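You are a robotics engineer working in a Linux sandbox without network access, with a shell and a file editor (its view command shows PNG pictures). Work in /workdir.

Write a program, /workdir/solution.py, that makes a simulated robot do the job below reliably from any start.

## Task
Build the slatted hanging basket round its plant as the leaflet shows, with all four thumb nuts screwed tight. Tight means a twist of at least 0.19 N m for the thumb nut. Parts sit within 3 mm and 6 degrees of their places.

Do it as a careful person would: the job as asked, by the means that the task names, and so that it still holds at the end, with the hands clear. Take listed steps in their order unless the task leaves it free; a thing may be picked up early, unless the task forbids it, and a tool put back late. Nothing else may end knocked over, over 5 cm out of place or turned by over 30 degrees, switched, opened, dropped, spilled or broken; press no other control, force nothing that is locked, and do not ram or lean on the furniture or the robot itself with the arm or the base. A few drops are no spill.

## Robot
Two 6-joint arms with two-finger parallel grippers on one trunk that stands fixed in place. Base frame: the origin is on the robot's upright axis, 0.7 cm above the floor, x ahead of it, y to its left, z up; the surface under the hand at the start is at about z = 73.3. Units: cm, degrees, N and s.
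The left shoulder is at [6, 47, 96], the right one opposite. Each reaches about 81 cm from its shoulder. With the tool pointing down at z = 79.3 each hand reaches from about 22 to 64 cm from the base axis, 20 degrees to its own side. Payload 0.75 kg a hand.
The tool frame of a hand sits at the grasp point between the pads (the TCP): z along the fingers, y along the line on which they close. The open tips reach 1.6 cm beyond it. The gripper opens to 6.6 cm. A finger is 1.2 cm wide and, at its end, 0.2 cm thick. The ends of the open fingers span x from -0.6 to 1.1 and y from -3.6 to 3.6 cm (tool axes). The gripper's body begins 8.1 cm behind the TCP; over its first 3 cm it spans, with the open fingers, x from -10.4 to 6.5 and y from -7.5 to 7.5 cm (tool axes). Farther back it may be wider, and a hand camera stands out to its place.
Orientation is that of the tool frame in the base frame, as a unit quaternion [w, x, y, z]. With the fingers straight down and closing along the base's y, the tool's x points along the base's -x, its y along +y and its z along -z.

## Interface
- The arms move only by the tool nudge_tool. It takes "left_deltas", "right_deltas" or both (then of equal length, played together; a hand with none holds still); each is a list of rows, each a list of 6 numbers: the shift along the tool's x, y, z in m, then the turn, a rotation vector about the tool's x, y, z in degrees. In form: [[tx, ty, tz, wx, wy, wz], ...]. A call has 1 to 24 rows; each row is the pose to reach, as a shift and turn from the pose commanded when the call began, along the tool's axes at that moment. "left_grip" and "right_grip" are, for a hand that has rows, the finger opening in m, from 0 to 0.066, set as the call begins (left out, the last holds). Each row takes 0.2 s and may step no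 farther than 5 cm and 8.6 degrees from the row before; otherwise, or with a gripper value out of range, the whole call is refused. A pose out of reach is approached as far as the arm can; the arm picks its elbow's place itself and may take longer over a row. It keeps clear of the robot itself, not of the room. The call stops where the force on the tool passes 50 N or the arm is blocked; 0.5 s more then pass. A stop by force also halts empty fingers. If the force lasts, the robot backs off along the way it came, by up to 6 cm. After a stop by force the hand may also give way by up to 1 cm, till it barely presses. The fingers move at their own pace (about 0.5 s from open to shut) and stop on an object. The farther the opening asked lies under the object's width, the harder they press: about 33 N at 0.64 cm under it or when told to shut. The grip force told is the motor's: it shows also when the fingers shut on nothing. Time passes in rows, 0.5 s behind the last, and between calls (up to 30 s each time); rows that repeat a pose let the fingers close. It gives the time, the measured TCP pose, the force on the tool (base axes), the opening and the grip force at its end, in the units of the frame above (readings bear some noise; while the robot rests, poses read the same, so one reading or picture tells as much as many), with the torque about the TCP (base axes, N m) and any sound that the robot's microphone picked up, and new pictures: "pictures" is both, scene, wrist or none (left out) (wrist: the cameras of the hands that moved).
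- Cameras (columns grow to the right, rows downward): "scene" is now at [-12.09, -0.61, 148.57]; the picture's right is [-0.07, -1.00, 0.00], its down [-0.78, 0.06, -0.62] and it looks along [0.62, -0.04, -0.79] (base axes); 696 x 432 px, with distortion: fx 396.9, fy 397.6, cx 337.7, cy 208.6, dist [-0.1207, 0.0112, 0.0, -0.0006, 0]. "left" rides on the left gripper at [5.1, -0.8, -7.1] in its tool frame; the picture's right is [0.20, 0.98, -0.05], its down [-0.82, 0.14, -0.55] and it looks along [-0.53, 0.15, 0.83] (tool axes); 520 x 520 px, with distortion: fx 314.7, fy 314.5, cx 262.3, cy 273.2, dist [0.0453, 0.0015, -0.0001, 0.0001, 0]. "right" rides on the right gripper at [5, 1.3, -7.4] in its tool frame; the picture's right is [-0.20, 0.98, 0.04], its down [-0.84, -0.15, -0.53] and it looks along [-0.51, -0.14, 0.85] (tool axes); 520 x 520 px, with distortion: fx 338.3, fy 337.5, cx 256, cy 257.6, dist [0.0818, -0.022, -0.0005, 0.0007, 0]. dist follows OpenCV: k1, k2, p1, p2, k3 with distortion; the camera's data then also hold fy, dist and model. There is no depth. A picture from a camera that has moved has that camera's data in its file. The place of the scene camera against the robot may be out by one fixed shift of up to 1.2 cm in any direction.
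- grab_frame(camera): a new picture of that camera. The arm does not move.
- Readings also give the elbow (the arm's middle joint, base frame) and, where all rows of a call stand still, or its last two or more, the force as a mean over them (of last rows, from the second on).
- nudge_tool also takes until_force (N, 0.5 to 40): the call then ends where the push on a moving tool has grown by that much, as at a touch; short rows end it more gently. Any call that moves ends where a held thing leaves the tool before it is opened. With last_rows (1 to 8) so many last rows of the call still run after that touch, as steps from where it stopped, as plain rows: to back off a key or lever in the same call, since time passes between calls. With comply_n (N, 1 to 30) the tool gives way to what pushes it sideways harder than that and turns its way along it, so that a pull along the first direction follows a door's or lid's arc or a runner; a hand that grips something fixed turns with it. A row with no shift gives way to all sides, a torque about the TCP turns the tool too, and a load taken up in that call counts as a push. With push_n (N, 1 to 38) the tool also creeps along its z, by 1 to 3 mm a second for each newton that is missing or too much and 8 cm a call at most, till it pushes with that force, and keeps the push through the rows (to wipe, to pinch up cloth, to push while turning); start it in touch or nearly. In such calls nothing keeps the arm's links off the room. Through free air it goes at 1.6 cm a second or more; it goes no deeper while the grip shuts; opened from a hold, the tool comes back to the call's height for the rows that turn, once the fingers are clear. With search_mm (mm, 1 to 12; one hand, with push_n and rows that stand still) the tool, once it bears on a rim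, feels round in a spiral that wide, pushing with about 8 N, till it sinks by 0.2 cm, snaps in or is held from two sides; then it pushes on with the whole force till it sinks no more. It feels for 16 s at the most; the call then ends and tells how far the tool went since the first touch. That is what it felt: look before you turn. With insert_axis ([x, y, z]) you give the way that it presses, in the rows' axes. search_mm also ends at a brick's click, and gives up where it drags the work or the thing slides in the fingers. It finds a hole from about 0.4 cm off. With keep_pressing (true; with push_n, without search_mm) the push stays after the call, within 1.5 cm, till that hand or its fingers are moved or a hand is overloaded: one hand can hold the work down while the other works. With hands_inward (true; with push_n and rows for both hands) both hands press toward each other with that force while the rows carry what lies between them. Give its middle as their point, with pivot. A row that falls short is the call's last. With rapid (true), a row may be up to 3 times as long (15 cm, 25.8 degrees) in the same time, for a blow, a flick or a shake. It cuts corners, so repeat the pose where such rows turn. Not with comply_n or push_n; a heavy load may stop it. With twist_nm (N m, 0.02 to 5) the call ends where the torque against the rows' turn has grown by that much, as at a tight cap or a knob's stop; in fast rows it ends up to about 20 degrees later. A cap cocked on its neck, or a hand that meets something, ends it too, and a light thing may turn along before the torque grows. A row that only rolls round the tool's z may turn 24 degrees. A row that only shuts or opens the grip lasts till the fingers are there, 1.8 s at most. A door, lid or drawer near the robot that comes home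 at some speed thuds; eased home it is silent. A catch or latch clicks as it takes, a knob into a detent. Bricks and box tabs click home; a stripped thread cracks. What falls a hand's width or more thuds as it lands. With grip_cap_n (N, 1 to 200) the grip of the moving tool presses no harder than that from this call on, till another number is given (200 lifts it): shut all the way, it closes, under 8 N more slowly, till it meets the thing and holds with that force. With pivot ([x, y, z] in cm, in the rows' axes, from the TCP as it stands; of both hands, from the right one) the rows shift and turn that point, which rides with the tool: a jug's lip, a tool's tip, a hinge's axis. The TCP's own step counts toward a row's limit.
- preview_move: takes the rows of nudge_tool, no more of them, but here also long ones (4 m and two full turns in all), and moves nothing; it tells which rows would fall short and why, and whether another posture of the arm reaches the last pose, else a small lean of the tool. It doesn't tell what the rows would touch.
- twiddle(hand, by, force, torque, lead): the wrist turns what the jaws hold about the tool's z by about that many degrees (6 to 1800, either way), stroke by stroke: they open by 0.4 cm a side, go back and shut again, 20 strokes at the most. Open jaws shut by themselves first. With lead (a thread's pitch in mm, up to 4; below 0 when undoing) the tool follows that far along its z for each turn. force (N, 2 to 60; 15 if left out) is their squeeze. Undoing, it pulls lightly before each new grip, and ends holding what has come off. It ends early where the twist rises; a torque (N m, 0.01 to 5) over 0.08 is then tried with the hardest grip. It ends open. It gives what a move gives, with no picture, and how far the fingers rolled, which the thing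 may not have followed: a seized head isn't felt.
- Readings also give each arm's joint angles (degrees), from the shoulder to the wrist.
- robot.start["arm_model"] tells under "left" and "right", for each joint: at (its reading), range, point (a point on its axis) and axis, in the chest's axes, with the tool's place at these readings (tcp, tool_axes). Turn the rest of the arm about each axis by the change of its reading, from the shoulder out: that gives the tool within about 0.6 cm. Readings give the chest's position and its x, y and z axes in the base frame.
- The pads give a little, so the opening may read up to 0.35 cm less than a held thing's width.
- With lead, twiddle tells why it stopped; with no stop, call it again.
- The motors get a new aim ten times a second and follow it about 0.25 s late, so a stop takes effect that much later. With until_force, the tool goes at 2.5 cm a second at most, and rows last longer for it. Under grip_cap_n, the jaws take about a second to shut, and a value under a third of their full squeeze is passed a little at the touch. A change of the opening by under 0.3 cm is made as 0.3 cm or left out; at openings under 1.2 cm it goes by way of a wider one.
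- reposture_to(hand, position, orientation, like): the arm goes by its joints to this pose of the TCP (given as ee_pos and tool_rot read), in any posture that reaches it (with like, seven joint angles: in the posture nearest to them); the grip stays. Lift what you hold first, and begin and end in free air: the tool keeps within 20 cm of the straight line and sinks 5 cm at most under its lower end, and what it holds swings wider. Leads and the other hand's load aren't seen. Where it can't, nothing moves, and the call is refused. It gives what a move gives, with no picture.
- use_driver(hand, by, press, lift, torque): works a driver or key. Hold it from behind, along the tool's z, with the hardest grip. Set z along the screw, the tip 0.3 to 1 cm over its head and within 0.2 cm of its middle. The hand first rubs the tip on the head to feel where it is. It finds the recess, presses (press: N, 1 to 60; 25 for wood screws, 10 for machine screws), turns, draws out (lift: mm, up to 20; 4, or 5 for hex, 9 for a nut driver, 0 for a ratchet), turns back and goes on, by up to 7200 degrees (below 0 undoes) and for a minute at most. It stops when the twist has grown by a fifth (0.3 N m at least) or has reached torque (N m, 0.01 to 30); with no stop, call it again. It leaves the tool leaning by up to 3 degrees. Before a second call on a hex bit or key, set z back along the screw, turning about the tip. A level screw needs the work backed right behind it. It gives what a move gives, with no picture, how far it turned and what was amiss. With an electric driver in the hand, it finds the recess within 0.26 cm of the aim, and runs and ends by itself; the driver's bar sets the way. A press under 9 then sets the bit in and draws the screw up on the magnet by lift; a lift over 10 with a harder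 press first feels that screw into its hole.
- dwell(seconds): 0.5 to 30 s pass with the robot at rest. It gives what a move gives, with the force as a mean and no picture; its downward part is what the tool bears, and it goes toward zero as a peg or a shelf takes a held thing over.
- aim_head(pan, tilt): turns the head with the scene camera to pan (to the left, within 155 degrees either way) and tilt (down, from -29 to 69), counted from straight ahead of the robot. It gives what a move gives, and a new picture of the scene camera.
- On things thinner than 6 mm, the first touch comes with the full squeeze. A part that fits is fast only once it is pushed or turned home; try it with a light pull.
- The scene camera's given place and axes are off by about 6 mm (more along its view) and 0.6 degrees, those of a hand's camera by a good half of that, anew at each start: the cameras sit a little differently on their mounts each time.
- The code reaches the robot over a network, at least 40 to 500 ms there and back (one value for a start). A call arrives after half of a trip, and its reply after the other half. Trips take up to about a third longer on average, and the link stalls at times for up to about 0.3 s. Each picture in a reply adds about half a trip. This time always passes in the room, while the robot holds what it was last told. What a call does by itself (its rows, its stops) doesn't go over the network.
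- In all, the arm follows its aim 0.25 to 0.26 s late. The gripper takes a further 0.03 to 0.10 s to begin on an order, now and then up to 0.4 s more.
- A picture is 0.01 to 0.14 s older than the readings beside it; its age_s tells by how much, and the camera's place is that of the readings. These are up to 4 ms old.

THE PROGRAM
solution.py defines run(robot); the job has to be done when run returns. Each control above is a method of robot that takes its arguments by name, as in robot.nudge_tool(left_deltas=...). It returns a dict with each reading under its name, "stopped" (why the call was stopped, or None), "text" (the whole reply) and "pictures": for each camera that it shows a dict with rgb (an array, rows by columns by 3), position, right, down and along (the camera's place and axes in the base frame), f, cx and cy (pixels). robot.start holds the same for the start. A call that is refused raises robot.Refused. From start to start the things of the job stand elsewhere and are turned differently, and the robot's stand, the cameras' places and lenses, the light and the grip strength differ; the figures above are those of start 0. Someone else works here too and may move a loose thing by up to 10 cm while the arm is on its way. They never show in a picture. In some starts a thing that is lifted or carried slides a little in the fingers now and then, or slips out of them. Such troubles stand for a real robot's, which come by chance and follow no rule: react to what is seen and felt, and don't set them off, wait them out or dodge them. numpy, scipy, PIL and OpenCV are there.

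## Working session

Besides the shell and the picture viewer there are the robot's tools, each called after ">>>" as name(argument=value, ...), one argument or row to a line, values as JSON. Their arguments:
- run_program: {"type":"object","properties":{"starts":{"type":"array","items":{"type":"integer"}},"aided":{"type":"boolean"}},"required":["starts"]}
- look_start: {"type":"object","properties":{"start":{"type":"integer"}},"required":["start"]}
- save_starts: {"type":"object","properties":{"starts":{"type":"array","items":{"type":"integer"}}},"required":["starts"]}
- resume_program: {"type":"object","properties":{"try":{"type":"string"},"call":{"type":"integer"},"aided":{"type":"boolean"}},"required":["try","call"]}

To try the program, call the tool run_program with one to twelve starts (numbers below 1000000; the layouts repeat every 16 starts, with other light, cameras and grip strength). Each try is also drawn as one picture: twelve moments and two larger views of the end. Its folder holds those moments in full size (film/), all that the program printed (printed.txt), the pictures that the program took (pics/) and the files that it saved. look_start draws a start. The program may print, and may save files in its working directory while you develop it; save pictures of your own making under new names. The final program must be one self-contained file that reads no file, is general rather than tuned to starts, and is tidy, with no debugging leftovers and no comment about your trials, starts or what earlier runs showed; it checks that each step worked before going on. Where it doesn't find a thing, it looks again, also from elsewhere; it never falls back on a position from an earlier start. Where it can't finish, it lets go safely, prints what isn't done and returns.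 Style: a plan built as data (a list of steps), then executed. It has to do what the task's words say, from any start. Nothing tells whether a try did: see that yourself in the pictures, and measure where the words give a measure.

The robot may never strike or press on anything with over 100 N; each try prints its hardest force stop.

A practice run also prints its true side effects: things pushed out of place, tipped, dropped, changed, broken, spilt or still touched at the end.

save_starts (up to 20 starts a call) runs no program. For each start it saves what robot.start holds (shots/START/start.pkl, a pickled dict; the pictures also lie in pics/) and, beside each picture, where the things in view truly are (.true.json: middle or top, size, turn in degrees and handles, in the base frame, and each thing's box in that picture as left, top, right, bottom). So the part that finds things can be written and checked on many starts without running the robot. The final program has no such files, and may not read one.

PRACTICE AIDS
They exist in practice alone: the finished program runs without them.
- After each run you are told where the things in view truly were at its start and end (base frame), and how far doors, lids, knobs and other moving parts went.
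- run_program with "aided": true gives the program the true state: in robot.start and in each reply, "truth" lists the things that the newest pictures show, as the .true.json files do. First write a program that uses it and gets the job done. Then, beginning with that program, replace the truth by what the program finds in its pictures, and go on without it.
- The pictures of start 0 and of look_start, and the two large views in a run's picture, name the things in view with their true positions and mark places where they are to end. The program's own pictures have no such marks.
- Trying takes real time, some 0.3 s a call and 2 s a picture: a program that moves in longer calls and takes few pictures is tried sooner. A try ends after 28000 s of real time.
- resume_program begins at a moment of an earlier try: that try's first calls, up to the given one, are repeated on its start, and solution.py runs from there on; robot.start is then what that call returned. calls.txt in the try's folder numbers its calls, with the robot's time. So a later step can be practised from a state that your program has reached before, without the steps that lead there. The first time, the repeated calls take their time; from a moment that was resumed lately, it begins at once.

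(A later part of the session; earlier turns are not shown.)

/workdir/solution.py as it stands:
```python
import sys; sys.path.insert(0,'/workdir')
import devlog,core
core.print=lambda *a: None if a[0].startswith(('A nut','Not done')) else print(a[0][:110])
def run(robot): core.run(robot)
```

>>> run_program(
  starts=[83,85,86,94,99,101,102,110,80,82,87,91],
)

```text
start 83: the program ran to its end; ended at 1707 s after 1012 calls; force stops 0; side effects: none; picture: runs/030_start83/film.png
truly, at the start (base frame, cm): slatted basket floor middle [45.7, -27.6, 80.4], turned -92.0 degrees; potted calibrachoa middle [62.1, -19.3, 81.8], turned -120.0 degrees; brown slat middle [55.0, -46.7, 74.4], turned -161.0 degrees; brown slat middle [56.0, -71.1, 74.4], turned 1.0 degrees; brown slat middle [45.3, -16.2, 74.4], turned -173.0 degrees; brown slat middle [36.8, -45.1, 74.4], turned -2.0 degrees; white slat middle [41.7, -4.6, 74.4], turned 176.0 degrees; white slat middle [46.7, -10.4, 74.4], turned 9.0 degrees; white slat middle [35.9, 15.0, 74.4], turned 31.0 degrees; white slat middle [36.5, -40.6, 74.4], turned 1.0 degrees; brown slat middle [60.9, 6.4, 74.4], turned -89.0 degrees; brown slat middle [36.4, -57.8, 74.4], turned -8.0 degrees; brown slat middle [50.0, 5.8, 74.4], turned 158.0 degrees; brown slat middle [33.6, -67.1, 74.4], turned -43.0 degrees; hanger strap middle [60.5, -8.9, 76.0], turned 53.0 degrees; hanger strap middle [54.1, -61.0, 76.0], turned -151.0 degrees
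truly, at the end (base frame, cm): slatted basket floor middle [44.2, -30.1, 80.4], turned -94.0 degrees; potted calibrachoa middle [44.3, -28.2, 84.5], turned 90.0 degrees; brown slat middle [50.0, -30.4, 77.1], turned -94.0 degrees; brown slat middle [38.5, -29.7, 77.1], turned 86.0 degrees; brown slat middle [49.8, -30.5, 83.2], turned -94.0 degrees; brown slat middle [44.6, -24.4, 78.7], turned -4.0 degrees; white slat middle [49.9, -30.5, 80.2], turned 86.0 degrees; white slat middle [38.5, -29.6, 80.2], turned -94.0 degrees; white slat middle [44.5, -24.4, 81.7], turned -4.0 degrees; white slat middle [43.8, -35.7, 81.7], turned 176.0 degrees; brown slat middle [43.8, -35.8, 84.8], turned -4.0 degrees; brown slat middle [43.8, -35.8, 78.7], turned -5.0 degrees; brown slat middle [44.6, -24.4, 84.8], turned -4.0 degrees; brown slat middle [38.4, -29.7, 83.2], turned 86.0 degrees; hanger strap middle [43.7, -35.8, 87.8], turned 176.0 degrees; hanger strap middle [44.6, -24.3, 87.8], turned 176.0 degrees
The basket is built round its plant, with all four nuts tight.

start 85: the program ran to its end; ended at 2455 s after 1234 calls; force stops 0; side effects: none; picture: runs/030_start85/film.png
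truly, at the start (base frame, cm): slatted basket floor middle [40.8, -22.9, 80.3], turned -87.0 degrees; potted calibrachoa middle [28.2, -18.9, 81.7], turned -79.0 degrees; brown slat middle [36.3, -51.3, 74.1], turned -173.0 degrees; brown slat middle [56.5, -21.2, 74.1], turned -101.0 degrees; brown slat middle [35.0, 5.7, 74.1], turned 4.0 degrees; brown slat middle [32.4, -38.4, 74.1], turned 25.0 degrees; white slat middle [33.5, 1.2, 74.1], turned 175.0 degrees; white slat middle [29.3, -70.5, 74.1], turned -171.0 degrees; white slat middle [47.6, 22.6, 74.1], turned 174.0 degrees; white slat middle [38.3, -60.3, 74.1], turned 16.0 degrees; brown slat middle [36.1, 11.8, 74.1], turned -7.0 degrees; brown slat middle [34.2, -45.3, 74.1], turned -166.0 degrees; brown slat middle [43.6, 15.3, 74.1], turned 164.0 degrees; brown slat middle [33.9, -5.5, 74.1], turned 180.0 degrees; hanger strap middle [52.7, 2.7, 75.7], turned 93.0 degrees; hanger strap middle [55.3, -45.1, 75.7], turned -56.0 degrees
truly, at the end (base frame, cm): slatted basket floor middle [42.9, -25.8, 80.3], turned -93.0 degrees; potted calibrachoa middle [41.4, -25.3, 83.5], turned -63.0 degrees; brown slat middle [48.7, -26.1, 83.1], turned -92.0 degrees; brown slat middle [36.9, -25.6, 83.2], turned -93.0 degrees; brown slat middle [37.0, -25.6, 76.9], turned -93.0 degrees; brown slat middle [42.7, -31.8, 78.4], turned 177.0 degrees; white slat middle [42.6, -31.7, 81.6], turned 178.0 degrees; white slat middle [48.8, -26.1, 80.0], turned 88.0 degrees; white slat middle [43.1, -19.9, 81.6], turned -2.0 degrees; white slat middle [37.0, -25.6, 80.0], turned 87.0 degrees; brown slat middle [42.6, -31.7, 84.7], turned 177.0 degrees; brown slat middle [43.1, -20.0, 78.4], turned -2.0 degrees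; brown slat middle [43.2, -19.9, 84.7], turned -3.0 degrees; brown slat middle [48.7, -26.1, 76.9], turned -93.0 degrees; hanger strap middle [43.2, -19.8, 87.8], turned -3.0 degrees; hanger strap middle [42.7, -31.8, 87.9], turned 178.0 degrees
Setback: a white slat doesn't look as expected.
Setback: a nut doesn't go onto its rod.
Setback: the right arm was stopped: stopped in row 20 (right hand): the held thing left the tool; the commande
Setback: a nut doesn't go onto its rod.
Setback: a nut doesn't go onto its rod.
Setback: a nut isn't on its rod.
Setback: the basket isn't where it was.
Setback: the basket isn't where it was.
Setback: the basket isn't where it was.
Setback: the basket isn't where it was.
Could not screw nut 2 tight: the basket isn't where it was.

start 86: the program ran to its end; ended at 1615 s after 761 calls; force stops 0; side effects: none; picture: runs/030_start86/film.png
truly, at the start (base frame, cm): slatted basket floor middle [40.7, -17.4, 79.8], turned -61.0 degrees; potted calibrachoa middle [54.8, -24.5, 81.1], turned 48.0 degrees; brown slat middle [36.8, -3.2, 73.9], turned -158.0 degrees; brown slat middle [41.1, -58.3, 73.9], turned 178.0 degrees; brown slat middle [52.7, -13.0, 73.9], turned -87.0 degrees; brown slat middle [35.2, 16.3, 73.9], turned -20.0 degrees; white slat middle [29.1, 1.7, 73.9], turned -2.0 degrees; white slat middle [60.4, -47.0, 73.9], turned -155.0 degrees; white slat middle [25.1, -57.3, 73.9], turned -95.0 degrees; white slat middle [26.9, -16.5, 73.9], turned -88.0 degrees; brown slat middle [29.5, -33.0, 73.9], turned 29.0 degrees; brown slat middle [30.5, -45.1, 73.9], turned -3.0 degrees; brown slat middle [38.7, 7.5, 73.9], turned 168.0 degrees; brown slat middle [50.8, 20.6, 73.9], turned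 33.0 degrees; hanger strap middle [57.8, 3.8, 75.4], turned -88.0 degrees; hanger strap middle [53.4, -37.4, 75.4], turned 136.0 degrees
truly, at the end (base frame, cm): slatted basket floor middle [40.8, -17.5, 79.8], turned -59.0 degrees; potted calibrachoa middle [41.7, -19.0, 83.8], turned -39.0 degrees; brown slat middle [36.0, -20.3, 76.5], turned 121.0 degrees; brown slat middle [45.7, -14.5, 82.5], turned 121.0 degrees; brown slat middle [45.7, -14.6, 76.5], turned -59.0 degrees; brown slat middle [43.8, -22.2, 84.1], turned -149.0 degrees; white slat middle [43.7, -22.3, 81.1], turned -149.0 degrees; white slat middle [45.6, -14.6, 79.5], turned -59.0 degrees; white slat middle [36.0, -20.4, 79.5], turned -59.0 degrees; white slat middle [37.9, -12.7, 81.0], turned -149.0 degrees; brown slat middle [37.9, -12.7, 78.0], turned 31.0 degrees; brown slat middle [43.8, -22.3, 78.0], turned -149.0 degrees; brown slat middle [36.0, -20.4, 82.6], turned -59.0 degrees; brown slat middle [37.9, -12.6, 84.1], turned -149.0 degrees; hanger strap middle [37.9, -12.5, 87.1], turned -149.0 degrees; hanger strap middle [43.9, -22.3, 87.1], turned 31.0 degrees
Setback: the fingers met something on their way to a nut.
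Setback: the fingers met something on their way to a nut.
Setback: the fingers met something on their way to a nut.
Setback: the fingers met something on their way to a nut.
Setback: the fingers met something on their way to a nut.
Could not start nut 2 on its rod: the fingers met something on their way to a nut.

start 94: the program ran to its end; ended at 1712 s after 990 calls; force stops 0; side effects: none; picture: runs/030_start94/film.png
truly, at the start (base frame, cm): slatted basket floor middle [48.7, -37.5, 81.6], turned -101.0 degrees; potted calibrachoa middle [35.8, -28.4, 83.1], turned 166.0 degrees; brown slat middle [36.9, -64.6, 75.5], turned -176.0 degrees; brown slat middle [35.3, -47.4, 75.5], turned -6.0 degrees; brown slat middle [40.9, -9.1, 75.5], turned -6.0 degrees; brown slat middle [47.2, -22.9, 75.5], turned 4.0 degrees; white slat middle [52.7, -53.3, 75.5], turned 52.0 degrees; white slat middle [36.5, -53.8, 75.5], turned 171.0 degrees; white slat middle [52.6, -11.8, 75.5], turned -104.0 degrees; white slat middle [38.7, -15.0, 75.5], turned 164.0 degrees; brown slat middle [40.9, -1.8, 75.5], turned -12.0 degrees; brown slat middle [52.7, -80.1, 75.5], turned 138.0 degrees; brown slat middle [57.6, 8.4, 75.5], turned -12.0 degrees; brown slat middle [32.4, -86.2, 75.5], turned -104.0 degrees; hanger strap middle [63.1, -16.4, 77.1], turned -129.0 degrees; hanger strap middle [30.3, -36.8, 77.1], turned 90.0 degrees
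truly, at the end (base frame, cm): slatted basket floor middle [47.8, -38.2, 81.6], turned -104.0 degrees; potted calibrachoa middle [47.8, -38.1, 85.8], turned 94.0 degrees; brown slat middle [49.2, -32.5, 79.8], turned -14.0 degrees; brown slat middle [49.2, -32.5, 86.1], turned -14.0 degrees; brown slat middle [53.5, -39.6, 78.3], turned 76.0 degrees; brown slat middle [53.5, -39.6, 84.5], turned -104.0 degrees; white slat middle [53.5, -39.5, 81.4], turned 76.0 degrees; white slat middle [46.4, -43.9, 82.9], turned -14.0 degrees; white slat middle [49.3, -32.5, 82.9], turned 166.0 degrees; white slat middle [42.2, -36.7, 81.4], turned -104.0 degrees; brown slat middle [46.4, -43.8, 79.8], turned 166.0 degrees; brown slat middle [42.2, -36.7, 84.5], turned -104.0 degrees; brown slat middle [46.4, -43.9, 86.1], turned 166.0 degrees; brown slat middle [42.1, -36.7, 78.3], turned -104.0 degrees; hanger strap middle [46.3, -43.9, 89.2], turned 166.0 degrees; hanger strap middle [49.2, -32.5, 89.2], turned 166.0 degrees
The basket is built round its plant, with all four nuts tight.

start 99: the program ran to its end; ended at 715 s after 303 calls; force stops 0; side effects: none; picture: runs/030_start99/film.png
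truly, at the start (base frame, cm): slatted basket floor middle [45.7, -27.6, 80.4], turned -92.0 degrees; potted calibrachoa middle [62.1, -19.3, 81.8], turned -120.0 degrees; brown slat middle [55.0, -46.7, 74.4], turned -161.0 degrees; brown slat middle [56.0, -71.1, 74.4], turned 1.0 degrees; brown slat middle [45.3, -16.2, 74.4], turned -173.0 degrees; brown slat middle [36.8, -45.1, 74.4], turned -2.0 degrees; white slat middle [41.7, -4.6, 74.4], turned 176.0 degrees; white slat middle [46.7, -10.4, 74.4], turned 9.0 degrees; white slat middle [35.9, 15.0, 74.4], turned 31.0 degrees; white slat middle [36.5, -40.6, 74.4], turned 1.0 degrees; brown slat middle [60.9, 6.4, 74.4], turned -89.0 degrees; brown slat middle [36.4, -57.8, 74.4], turned -8.0 degrees; brown slat middle [50.0, 5.8, 74.4], turned 158.0 degrees; brown slat middle [33.6, -67.1, 74.4], turned -43.0 degrees; hanger strap middle [60.5, -8.9, 76.0], turned 53.0 degrees; hanger strap middle [54.1, -61.0, 76.0], turned -151.0 degrees
truly, at the end (base frame, cm): slatted basket floor middle [45.8, -27.6, 80.4], turned -91.0 degrees; potted calibrachoa middle [45.8, -27.5, 84.5], turned 97.0 degrees; brown slat middle [51.6, -27.7, 77.1], turned -91.0 degrees; brown slat middle [40.1, -27.5, 77.1], turned 89.0 degrees; brown slat middle [45.3, -16.2, 74.4], turned -173.0 degrees; brown slat middle [46.0, -21.9, 78.7], turned -1.0 degrees; white slat middle [41.7, -4.6, 74.4], turned 176.0 degrees; white slat middle [46.7, -10.4, 74.4], turned 9.0 degrees; white slat middle [35.9, 15.0, 74.4], turned 31.0 degrees; white slat middle [36.5, -40.6, 74.4], turned 1.0 degrees; brown slat middle [60.9, 6.4, 74.4], turned -89.0 degrees; brown slat middle [45.7, -33.3, 81.0], turned -2.0 degrees; brown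 slat middle [50.0, 5.8, 74.4], turned 158.0 degrees; brown slat middle [33.6, -67.1, 74.4], turned -43.0 degrees; hanger strap middle [60.5, -8.9, 76.0], turned 53.0 degrees; hanger strap middle [54.1, -61.0, 76.0], turned -151.0 degrees
Setback: a brown slat doesn't sit in its seat.
Setback: a brown slat doesn't sit in its seat.
Setback: a brown slat doesn't sit in its seat.
Setback: a brown slat doesn't sit in its seat.
Setback: a brown slat doesn't sit in its seat.
Could not thread a brown slat of layer 2 on the rods: a brown slat doesn't sit in its seat.

start 101: the program ran to its end; ended at 1926 s after 1138 calls; force stops 0; side effects: none; picture: runs/030_start101/film.png
truly, at the start (base frame, cm): slatted basket floor middle [40.8, -22.9, 80.3], turned -87.0 degrees; potted calibrachoa middle [28.2, -18.9, 81.7], turned -79.0 degrees; brown slat middle [36.3, -51.3, 74.1], turned -173.0 degrees; brown slat middle [56.5, -21.2, 74.1], turned -101.0 degrees; brown slat middle [35.0, 5.7, 74.1], turned 4.0 degrees; brown slat middle [32.3, -38.4, 74.1], turned 25.0 degrees; white slat middle [33.5, 1.2, 74.1], turned 175.0 degrees; white slat middle [29.3, -70.5, 74.1], turned -171.0 degrees; white slat middle [47.6, 22.5, 74.1], turned 174.0 degrees; white slat middle [38.3, -60.3, 74.1], turned 16.0 degrees; brown slat middle [36.1, 11.7, 74.1], turned -7.0 degrees; brown slat middle [34.2, -45.3, 74.1], turned -166.0 degrees; brown slat middle [43.6, 15.3, 74.1], turned 164.0 degrees; brown slat middle [33.9, -5.5, 74.1], turned 179.0 degrees; hanger strap middle [52.7, 2.7, 75.7], turned 93.0 degrees; hanger strap middle [55.3, -45.1, 75.7], turned -56.0 degrees
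truly, at the end (base frame, cm): slatted basket floor middle [40.7, -23.6, 80.3], turned -86.0 degrees; potted calibrachoa middle [40.8, -23.5, 84.4], turned -45.0 degrees; brown slat middle [40.2, -17.7, 78.4], turned 5.0 degrees; brown slat middle [34.8, -24.0, 83.1], turned -85.0 degrees; brown slat middle [46.5, -23.2, 76.9], turned -86.0 degrees; brown slat middle [34.8, -24.0, 76.9], turned -86.0 degrees; white slat middle [41.2, -29.5, 81.6], turned 4.0 degrees; white slat middle [46.6, -23.2, 80.0], turned -86.0 degrees; white slat middle [40.2, -17.7, 81.6], turned -175.0 degrees; white slat middle [34.8, -24.0, 80.0], turned 95.0 degrees; brown slat middle [41.2, -29.4, 84.7], turned -175.0 degrees; brown slat middle [41.1, -29.5, 78.4], turned -176.0 degrees; brown slat middle [40.3, -17.7, 84.7], turned 4.0 degrees; brown slat middle [46.6, -23.2, 83.1], turned 94.0 degrees; hanger strap middle [40.3, -17.6, 87.8], turned -176.0 degrees; hanger strap middle [41.2, -29.5, 87.8], turned 5.0 degrees
Setback: a brown slat doesn't look as expected.
The basket is built round its plant, with all four nuts tight.

start 102: the program ran to its end; ended at 2038 s after 1042 calls; force stops 0; side effects: none; picture: runs/030_start102/film.png
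truly, at the start (base frame, cm): slatted basket floor middle [40.7, -17.4, 79.8], turned -61.0 degrees; potted calibrachoa middle [54.8, -24.5, 81.1], turned 48.0 degrees; brown slat middle [36.8, -3.2, 73.9], turned -158.0 degrees; brown slat middle [41.1, -58.3, 73.9], turned 178.0 degrees; brown slat middle [52.7, -13.0, 73.9], turned -87.0 degrees; brown slat middle [35.2, 16.3, 73.9], turned -20.0 degrees; white slat middle [29.1, 1.7, 73.9], turned -2.0 degrees; white slat middle [60.4, -47.0, 73.9], turned -155.0 degrees; white slat middle [25.1, -57.3, 73.9], turned -95.0 degrees; white slat middle [26.9, -16.5, 73.9], turned -88.0 degrees; brown slat middle [29.5, -33.0, 73.9], turned 29.0 degrees; brown slat middle [30.5, -45.1, 73.9], turned -3.0 degrees; brown slat middle [38.7, 7.5, 73.9], turned 168.0 degrees; brown slat middle [50.8, 20.6, 73.9], turned 33.0 degrees; hanger strap middle [57.8, 3.8, 75.4], turned -88.0 degrees; hanger strap middle [53.4, -37.4, 75.4], turned 136.0 degrees
truly, at the end (base frame, cm): slatted basket floor middle [40.4, -18.5, 79.8], turned -64.0 degrees; potted calibrachoa middle [40.5, -18.5, 83.8], turned -47.0 degrees; brown slat middle [35.4, -20.9, 76.5], turned 116.0 degrees; brown slat middle [45.5, -16.0, 82.5], turned 116.0 degrees; brown slat middle [45.5, -16.0, 76.5], turned -64.0 degrees; brown slat middle [42.9, -23.6, 84.1], turned -154.0 degrees; white slat middle [35.3, -20.9, 79.5], turned -64.0 degrees; white slat middle [45.5, -16.0, 79.5], turned -64.0 degrees; white slat middle [42.9, -23.5, 81.0], turned -154.0 degrees; white slat middle [38.0, -13.4, 81.0], turned -154.0 degrees; brown slat middle [38.0, -13.4, 78.0], turned 26.0 degrees; brown slat middle [42.9, -23.5, 78.0], turned -154.0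 degrees; brown slat middle [35.4, -20.9, 82.5], turned -64.0 degrees; brown slat middle [38.0, -13.3, 84.1], turned -154.0 degrees; hanger strap middle [38.0, -13.3, 87.1], turned -154.0 degrees; hanger strap middle [42.9, -23.6, 87.1], turned 26.0 degrees
Setback: a brown slat has slid in the fingers.
The basket is built round its plant, with all four nuts tight.

start 110: the program ran to its end; ended at 693 s after 264 calls; force stops 0; side effects: none; picture: runs/030_start110/film.png
truly, at the start (base frame, cm): slatted basket floor middle [48.7, -37.5, 81.6], turned -101.0 degrees; potted calibrachoa middle [35.8, -28.4, 83.1], turned 166.0 degrees; brown slat middle [36.9, -64.6, 75.5], turned -176.0 degrees; brown slat middle [35.3, -47.4, 75.5], turned -6.0 degrees; brown slat middle [40.9, -9.1, 75.5], turned -6.0 degrees; brown slat middle [47.2, -22.9, 75.5], turned 4.0 degrees; white slat middle [52.7, -53.3, 75.5], turned 52.0 degrees; white slat middle [36.5, -53.8, 75.5], turned 171.0 degrees; white slat middle [52.6, -11.8, 75.5], turned -104.0 degrees; white slat middle [38.7, -15.0, 75.5], turned 164.0 degrees; brown slat middle [40.9, -1.8, 75.5], turned -12.0 degrees; brown slat middle [52.7, -80.1, 75.5], turned 138.0 degrees; brown slat middle [57.6, 8.4, 75.5], turned -12.0 degrees; brown slat middle [32.4, -86.2, 75.5], turned -104.0 degrees; hanger strap middle [63.1, -16.4, 77.1], turned -129.0 degrees; hanger strap middle [30.3, -36.8, 77.1], turned 90.0 degrees
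truly, at the end (base frame, cm): slatted basket floor middle [48.9, -37.6, 81.6], turned -101.0 degrees; potted calibrachoa middle [48.8, -37.7, 85.8], turned 97.0 degrees; brown slat middle [50.0, -31.8, 79.8], turned -11.0 degrees; brown slat middle [35.3, -47.4, 75.5], turned -6.0 degrees; brown slat middle [54.6, -38.7, 78.3], turned 80.0 degrees; brown slat middle [47.2, -22.9, 75.5], turned 4.0 degrees; white slat middle [52.7, -53.3, 75.5], turned 52.0 degrees; white slat middle [36.5, -53.8, 75.5], turned 171.0 degrees; white slat middle [52.6, -11.8, 75.5], turned -104.0 degrees; white slat middle [38.7, -15.0, 75.5], turned 164.0 degrees; brown slat middle [47.8, -43.4, 81.1], turned 169.0 degrees; brown slat middle [52.7, -80.1, 75.5], turned 138.0 degrees; brown slat middle [57.6, 8.4, 75.5], turned -12.0 degrees; brown slat middle [43.1, -36.6, 78.3], turned 79.0 degrees; hanger strap middle [63.1, -16.4, 77.1], turned -129.0 degrees; hanger strap middle [30.3, -36.8, 77.1], turned 90.0 degrees
Setback: a brown slat doesn't sit in its seat.
Setback: a brown slat doesn't sit in its seat.
Setback: a brown slat doesn't sit in its seat.
Setback: a brown slat doesn't sit in its seat.
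Setback: a brown slat doesn't sit in its seat.
Could not thread a brown slat of layer 2 on the rods: a brown slat doesn't sit in its seat.

start 80: the program ran to its end; ended at 2112 s after 944 calls; force stops 1, the hardest at 60 N; side effects: the hand isn't clear of sb nut; picture: runs/030_start80/film.png
truly, at the start (base frame, cm): slatted basket floor middle [48.2, 10.2, 79.8], turned -89.0 degrees; potted calibrachoa middle [33.5, 14.4, 81.3], turned 159.0 degrees; brown slat middle [39.0, 26.7, 74.0], turned -9.0 degrees; brown slat middle [58.1, -8.3, 74.0], turned -104.0 degrees; brown slat middle [37.6, -19.5, 74.0], turned 33.0 degrees; brown slat middle [32.4, -12.4, 74.0], turned -172.0 degrees; white slat middle [37.7, 41.1, 74.0], turned -3.0 degrees; white slat middle [41.2, -6.8, 74.0], turned 175.0 degrees; white slat middle [56.0, 37.8, 74.0], turned -13.0 degrees; white slat middle [42.5, 58.4, 74.0], turned 103.0 degrees; brown slat middle [53.7, 55.0, 74.0], turned -21.0 degrees; brown slat middle [36.9, 31.9, 74.0], turned -6.0 degrees; brown slat middle [32.8, -39.2, 74.0], turned -176.0 degrees; brown slat middle [51.6, -29.1, 74.0], turned 17.0 degrees; hanger strap middle [52.8, 28.6, 75.5], turned -95.0 degrees; hanger strap middle [64.5, 8.1, 75.5], turned 32.0 degrees
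truly, at the end (base frame, cm): slatted basket floor middle [39.3, 16.1, 79.8], turned -98.0 degrees; potted calibrachoa middle [39.3, 16.1, 83.7], turned 149.0 degrees; brown slat middle [33.8, 16.9, 76.4], turned 81.0 degrees; brown slat middle [33.8, 17.0, 82.4], turned -98.0 degrees; brown slat middle [44.8, 15.3, 82.6], turned 81.0 degrees; brown slat middle [40.2, 21.6, 78.0], turned 171.0 degrees; white slat middle [40.1, 21.6, 81.0], turned -8.0 degrees; white slat middle [33.8, 17.0, 79.4], turned 81.0 degrees; white slat middle [38.5, 10.6, 81.0], turned -9.0 degrees; white slat middle [44.8, 15.3, 79.6], turned -98.0 degrees; brown slat middle [44.9, 15.2, 76.6], turned -98.0 degrees; brown slat middle [38.5, 10.6, 78.0], turned -8.0 degrees; brown slat middle [40.1, 21.6, 83.9], turned 172.0 degrees; brown slat middle [38.5, 10.6, 83.9], turned 172.0 degrees; hanger strap middle [38.4, 10.5, 86.9], turned -8.0 degrees; hanger strap middle [40.1, 21.6, 86.9], turned 171.0 degrees
Setback: the left arm was stopped: stopped in row 6 (left hand): the held thing left the tool; the commanded p
Setback: the left arm was stopped: stopped in row 5 (left hand): the held thing left the tool; the commanded p
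Setback: the left arm was stopped: stopped in row 1 (left hand): the force on the tool passed its limit at 60 
Setback: the fingers don't hold a nut as they should.
Setback: the fingers don't hold a nut as they should.
Setback: the fingers don't hold a nut as they should.
Setback: the fingers don't hold a nut as they should.
Setback: the fingers don't hold a nut as they should.
Setback: the fingers don't hold a nut as they should.
Setback: the fingers don't hold a nut as they should.
Setback: the fingers don't hold a nut as they should.
Could not start nut 3 on its rod: the fingers don't hold a nut as they should.

start 82: the program ran to its end; ended at 2635 s after 1173 calls; force stops 0; side effects: none; picture: runs/030_start82/film.png
truly, at the start (base frame, cm): slatted basket floor middle [55.6, 0.6, 80.8], turned -23.0 degrees; potted calibrachoa middle [32.6, -8.4, 82.3], turned 142.0 degrees; brown slat middle [42.0, 31.9, 74.3], turned -171.0 degrees; brown slat middle [33.8, -17.9, 74.3], turned 6.0 degrees; brown slat middle [44.8, -43.2, 74.3], turned -18.0 degrees; brown slat middle [33.6, 8.9, 74.3], turned -129.0 degrees; white slat middle [42.1, -23.1, 74.3], turned 4.0 degrees; white slat middle [36.7, 20.7, 74.3], turned 3.0 degrees; white slat middle [65.5, 17.4, 74.3], turned -125.0 degrees; white slat middle [34.3, 43.8, 74.3], turned 95.0 degrees; brown slat middle [38.4, 25.2, 74.3], turned 3.0 degrees; brown slat middle [41.1, -34.8, 74.3], turned 18.0 degrees; brown slat middle [37.0, -28.2, 74.3], turned -178.0 degrees; brown slat middle [40.9, -52.1, 74.3], turned -161.0 degrees; hanger strap middle [63.5, 31.8, 76.0], turned -166.0 degrees; hanger strap middle [57.5, -29.3, 76.0], turned -5.0 degrees
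truly, at the end (base frame, cm): slatted basket floor middle [34.6, 15.4, 80.6], turned -1.0 degrees; potted calibrachoa middle [34.5, 15.4, 85.1], turned -37.0 degrees; brown slat middle [34.5, 9.2, 77.0], turned -2.0 degrees; brown slat middle [28.3, 15.6, 78.7], turned 89.0 degrees; brown slat middle [40.8, 15.4, 85.3], turned -92.0 degrees; brown slat middle [40.8, 15.3, 78.7], turned -91.0 degrees; white slat middle [28.3, 15.6, 82.0], turned 89.0 degrees; white slat middle [34.4, 9.2, 80.3], turned -1.0 degrees; white slat middle [40.8, 15.3, 82.0], turned -91.0 degrees; white slat middle [34.7, 21.7, 80.3], turned 179.0 degrees; brown slat middle [34.6, 21.7, 77.0], turned -2.0 degrees; brown slat middle [34.4, 9.2, 83.7], turned 178.0 degrees; brown slat middle [34.7, 21.7, 83.7], turned 179.0 degrees; brown slat middle [28.3, 15.6, 85.3], turned 89.0 degrees; hanger strap middle [40.8, 15.2, 88.7], turned -91.0 degrees; hanger strap middle [28.3, 15.6, 88.7], turned 89.0 degrees
Setback: the left arm was stopped: stopped in row 4 (left hand): the held thing left the tool; the commanded p
Setback: a brown slat doesn't look as expected.
The basket is built round its plant, with all four nuts tight.

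start 87: the program ran to its end; ended at 2119 s after 1203 calls; force stops 0; side effects: none; picture: runs/030_start87/film.png
truly, at the start (base frame, cm): slatted basket floor middle [43.5, -2.3, 81.1], turned 172.0 degrees; potted calibrachoa middle [30.7, -5.2, 82.4], turned -4.0 degrees; brown slat middle [43.7, 37.8, 75.1], turned -1.0 degrees; brown slat middle [36.4, -11.8, 75.1], turned -8.0 degrees; brown slat middle [28.2, -41.2, 75.1], turned 70.0 degrees; brown slat middle [32.6, -24.1, 75.1], turned 148.0 degrees; white slat middle [39.7, 27.5, 75.1], turned 172.0 degrees; white slat middle [36.3, -17.6, 75.1], turned 177.0 degrees; white slat middle [44.2, 48.9, 75.1], turned 177.0 degrees; white slat middle [50.5, 32.2, 75.1], turned 165.0 degrees; brown slat middle [35.2, 15.0, 75.1], turned -179.0 degrees; brown slat middle [56.5, -35.2, 75.1], turned 25.0 degrees; brown slat middle [60.1, 10.5, 75.1], turned -96.0 degrees; brown slat middle [40.9, -49.0, 75.1], turned 130.0 degrees; hanger strap middle [55.6, 19.8, 76.6], turned -92.0 degrees; hanger strap middle [51.7, -25.3, 76.6], turned 13.0 degrees
truly, at the end (base frame, cm): slatted basket floor middle [33.5, -14.3, 81.0], turned 133.0 degrees; potted calibrachoa middle [34.6, -15.7, 85.0], turned -62.0 degrees; brown slat middle [29.6, -10.1, 85.3], turned 42.0 degrees; brown slat middle [37.6, -10.5, 83.9], turned 133.0 degrees; brown slat middle [37.7, -10.3, 77.8], turned 133.0 degrees; brown slat middle [29.3, -18.1, 77.6], turned 133.0 degrees; white slat middle [29.4, -18.1, 80.6], turned 133.0 degrees; white slat middle [37.6, -10.4, 80.8], turned 133.0 degrees; white slat middle [29.5, -10.1, 82.2], turned -137.0 degrees; white slat middle [37.3, -18.4, 82.2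], turned -137.0 degrees; brown slat middle [29.3, -18.1, 83.7], turned -47.0 degrees; brown slat middle [29.7, -10.1, 79.2], turned 43.0 degrees; brown slat middle [37.3, -18.4, 85.3], turned -137.0 degrees; brown slat middle [37.4, -18.5, 79.2], turned 43.0 degrees; hanger strap middle [29.5, -10.1, 88.3], turned -137.0 degrees; hanger strap middle [37.2, -18.5, 88.3], turned 43.0 degrees
Setback: a white slat doesn't look as expected.
The basket is built round its plant, with all four nuts tight.

start 91: the program ran to its end; ended at 2127 s after 1084 calls; force stops 0; side effects: none; picture: runs/030_start91/film.png
truly, at the start (base frame, cm): slatted basket floor middle [42.1, -6.8, 82.4], turned 0.0 degrees; potted calibrachoa middle [38.8, -20.2, 84.1], turned -85.0 degrees; brown slat middle [54.2, -3.9, 75.8], turned 91.0 degrees; brown slat middle [40.7, -43.3, 75.6], turned 19.0 degrees; brown slat middle [61.4, 21.2, 75.6], turned 67.0 degrees; brown slat middle [39.5, -25.3, 75.6], turned 1.0 degrees; white slat middle [41.7, 9.6, 75.6], turned 22.0 degrees; white slat middle [44.4, -34.1, 75.6], turned 0.0 degrees; white slat middle [39.1, 25.5, 75.6], turned 2.0 degrees; white slat middle [40.8, -58.0, 75.6], turned -2.0 degrees; brown slat middle [38.4, 17.5, 75.6], turned -176.0 degrees; brown slat middle [63.8, -28.2, 75.6], turned -41.0 degrees; brown slat middle [44.4, 29.9, 75.6], turned -2.0 degrees; brown slat middle [40.8, -51.5, 75.6], turned 13.0 degrees; hanger strap middle [65.1, -6.9, 77.4], turned -59.0 degrees; hanger strap middle [60.0, -46.3, 77.4], turned -62.0 degrees
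truly, at the end (base frame, cm): slatted basket floor middle [44.4, -39.3, 82.2], turned -4.0 degrees; potted calibrachoa middle [44.4, -39.2, 86.8], turned -153.0 degrees; brown slat middle [50.8, -39.7, 80.2], turned 86.0 degrees; brown slat middle [37.9, -38.8, 80.2], turned 85.0 degrees; brown slat middle [37.8, -38.7, 87.1], turned 86.0 degrees; brown slat middle [43.9, -45.8, 78.5], turned -5.0 degrees; white slat middle [50.8, -39.9, 83.6], turned 86.0 degrees; white slat middle [44.8, -32.8, 81.9], turned 176.0 degrees; white slat middle [37.9, -38.8, 83.6], turned -94.0 degrees; white slat middle [43.8, -45.7, 81.9], turned -4.0 degrees; brown slat middle [43.8, -45.7, 85.4], turned 176.0 degrees; brown slat middle [44.8, -32.8, 78.5], turned -4.0 degrees; brown slat middle [50.8, -39.7, 87.1], turned 85.0 degrees; brown slat middle [44.9, -32.9, 85.4], turned 175.0 degrees; hanger strap middle [37.9, -38.8, 90.5], turned -94.0 degrees; hanger strap middle [50.8, -39.7, 90.5], turned -94.0 degrees
Setback: a brown slat doesn't look as expected.
The basket is built round its plant, with all four nuts tight.
```

```bash
cd /workdir && ls && wc -l src/*.py && cat build.sh stub.sh && ls runs | tail -20
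```

```text
__pycache__
ba.py
build.sh
cache
core.py
cv.py
dev.py
devlog.py
dry.py
ed.py
exp.py
fit1.py
fit2.py
geo.py
harness.py
kin.py
ks.py
lj.py
mont.py
nl.py
nl.sh
pics
rp.py
runs
shots
solution.py
src
src_023
start0
stub.sh
t1.py
t10.py
t11.py
t12.py
t13.py
t14.py
t15.py
t2.py
t20.py
t21.py
t22.py
t23.py
t24.py
t3.py
t4.py
t5.py
t6.py
t7.py
t8.py
t9.py
tmp
xb.py
xd.py
xn.py
xp.py
xr.py
    22 src/00_head.py
   171 src/10_geometry.py
   277 src/20_arm.py
    92 src/30_calib.py
   210 src/40_parts.py
   183 src/50_see.py
   276 src/60_bench.py
   201 src/70_choose.py
   147 src/80_hand.py
   232 src/85_build.py
   176 src/90_job.py
  1987 total
#!/bin/bash
cd /workdir; cat src/*.py > core.py
#!/bin/bash
# stub.sh [run ck [last]]
cd /workdir; ./build.sh
{ echo "import sys; sys.path.insert(0,'/workdir')"; echo "import devlog,core"; echo "core.print=lambda *a: None if a[0].startswith(('A nut','Not done')) else print(a[0][:110])"
[ -n "$1" ] && echo "devlog.RESUME=('$1',$2)"; [ -n "$3" ] && echo "devlog.LAST=$3"; echo "def run(robot): core.run(robot)"; } > solution.py
024_start0
024_start13
024_start9
025_start0
026_start0
027_start9
028_start9
029_start74
030_start101
030_start102
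030_start110
030_start80
030_start82
030_start83
030_start85
030_start86
030_start87
030_start91
030_start94
030_start99
```

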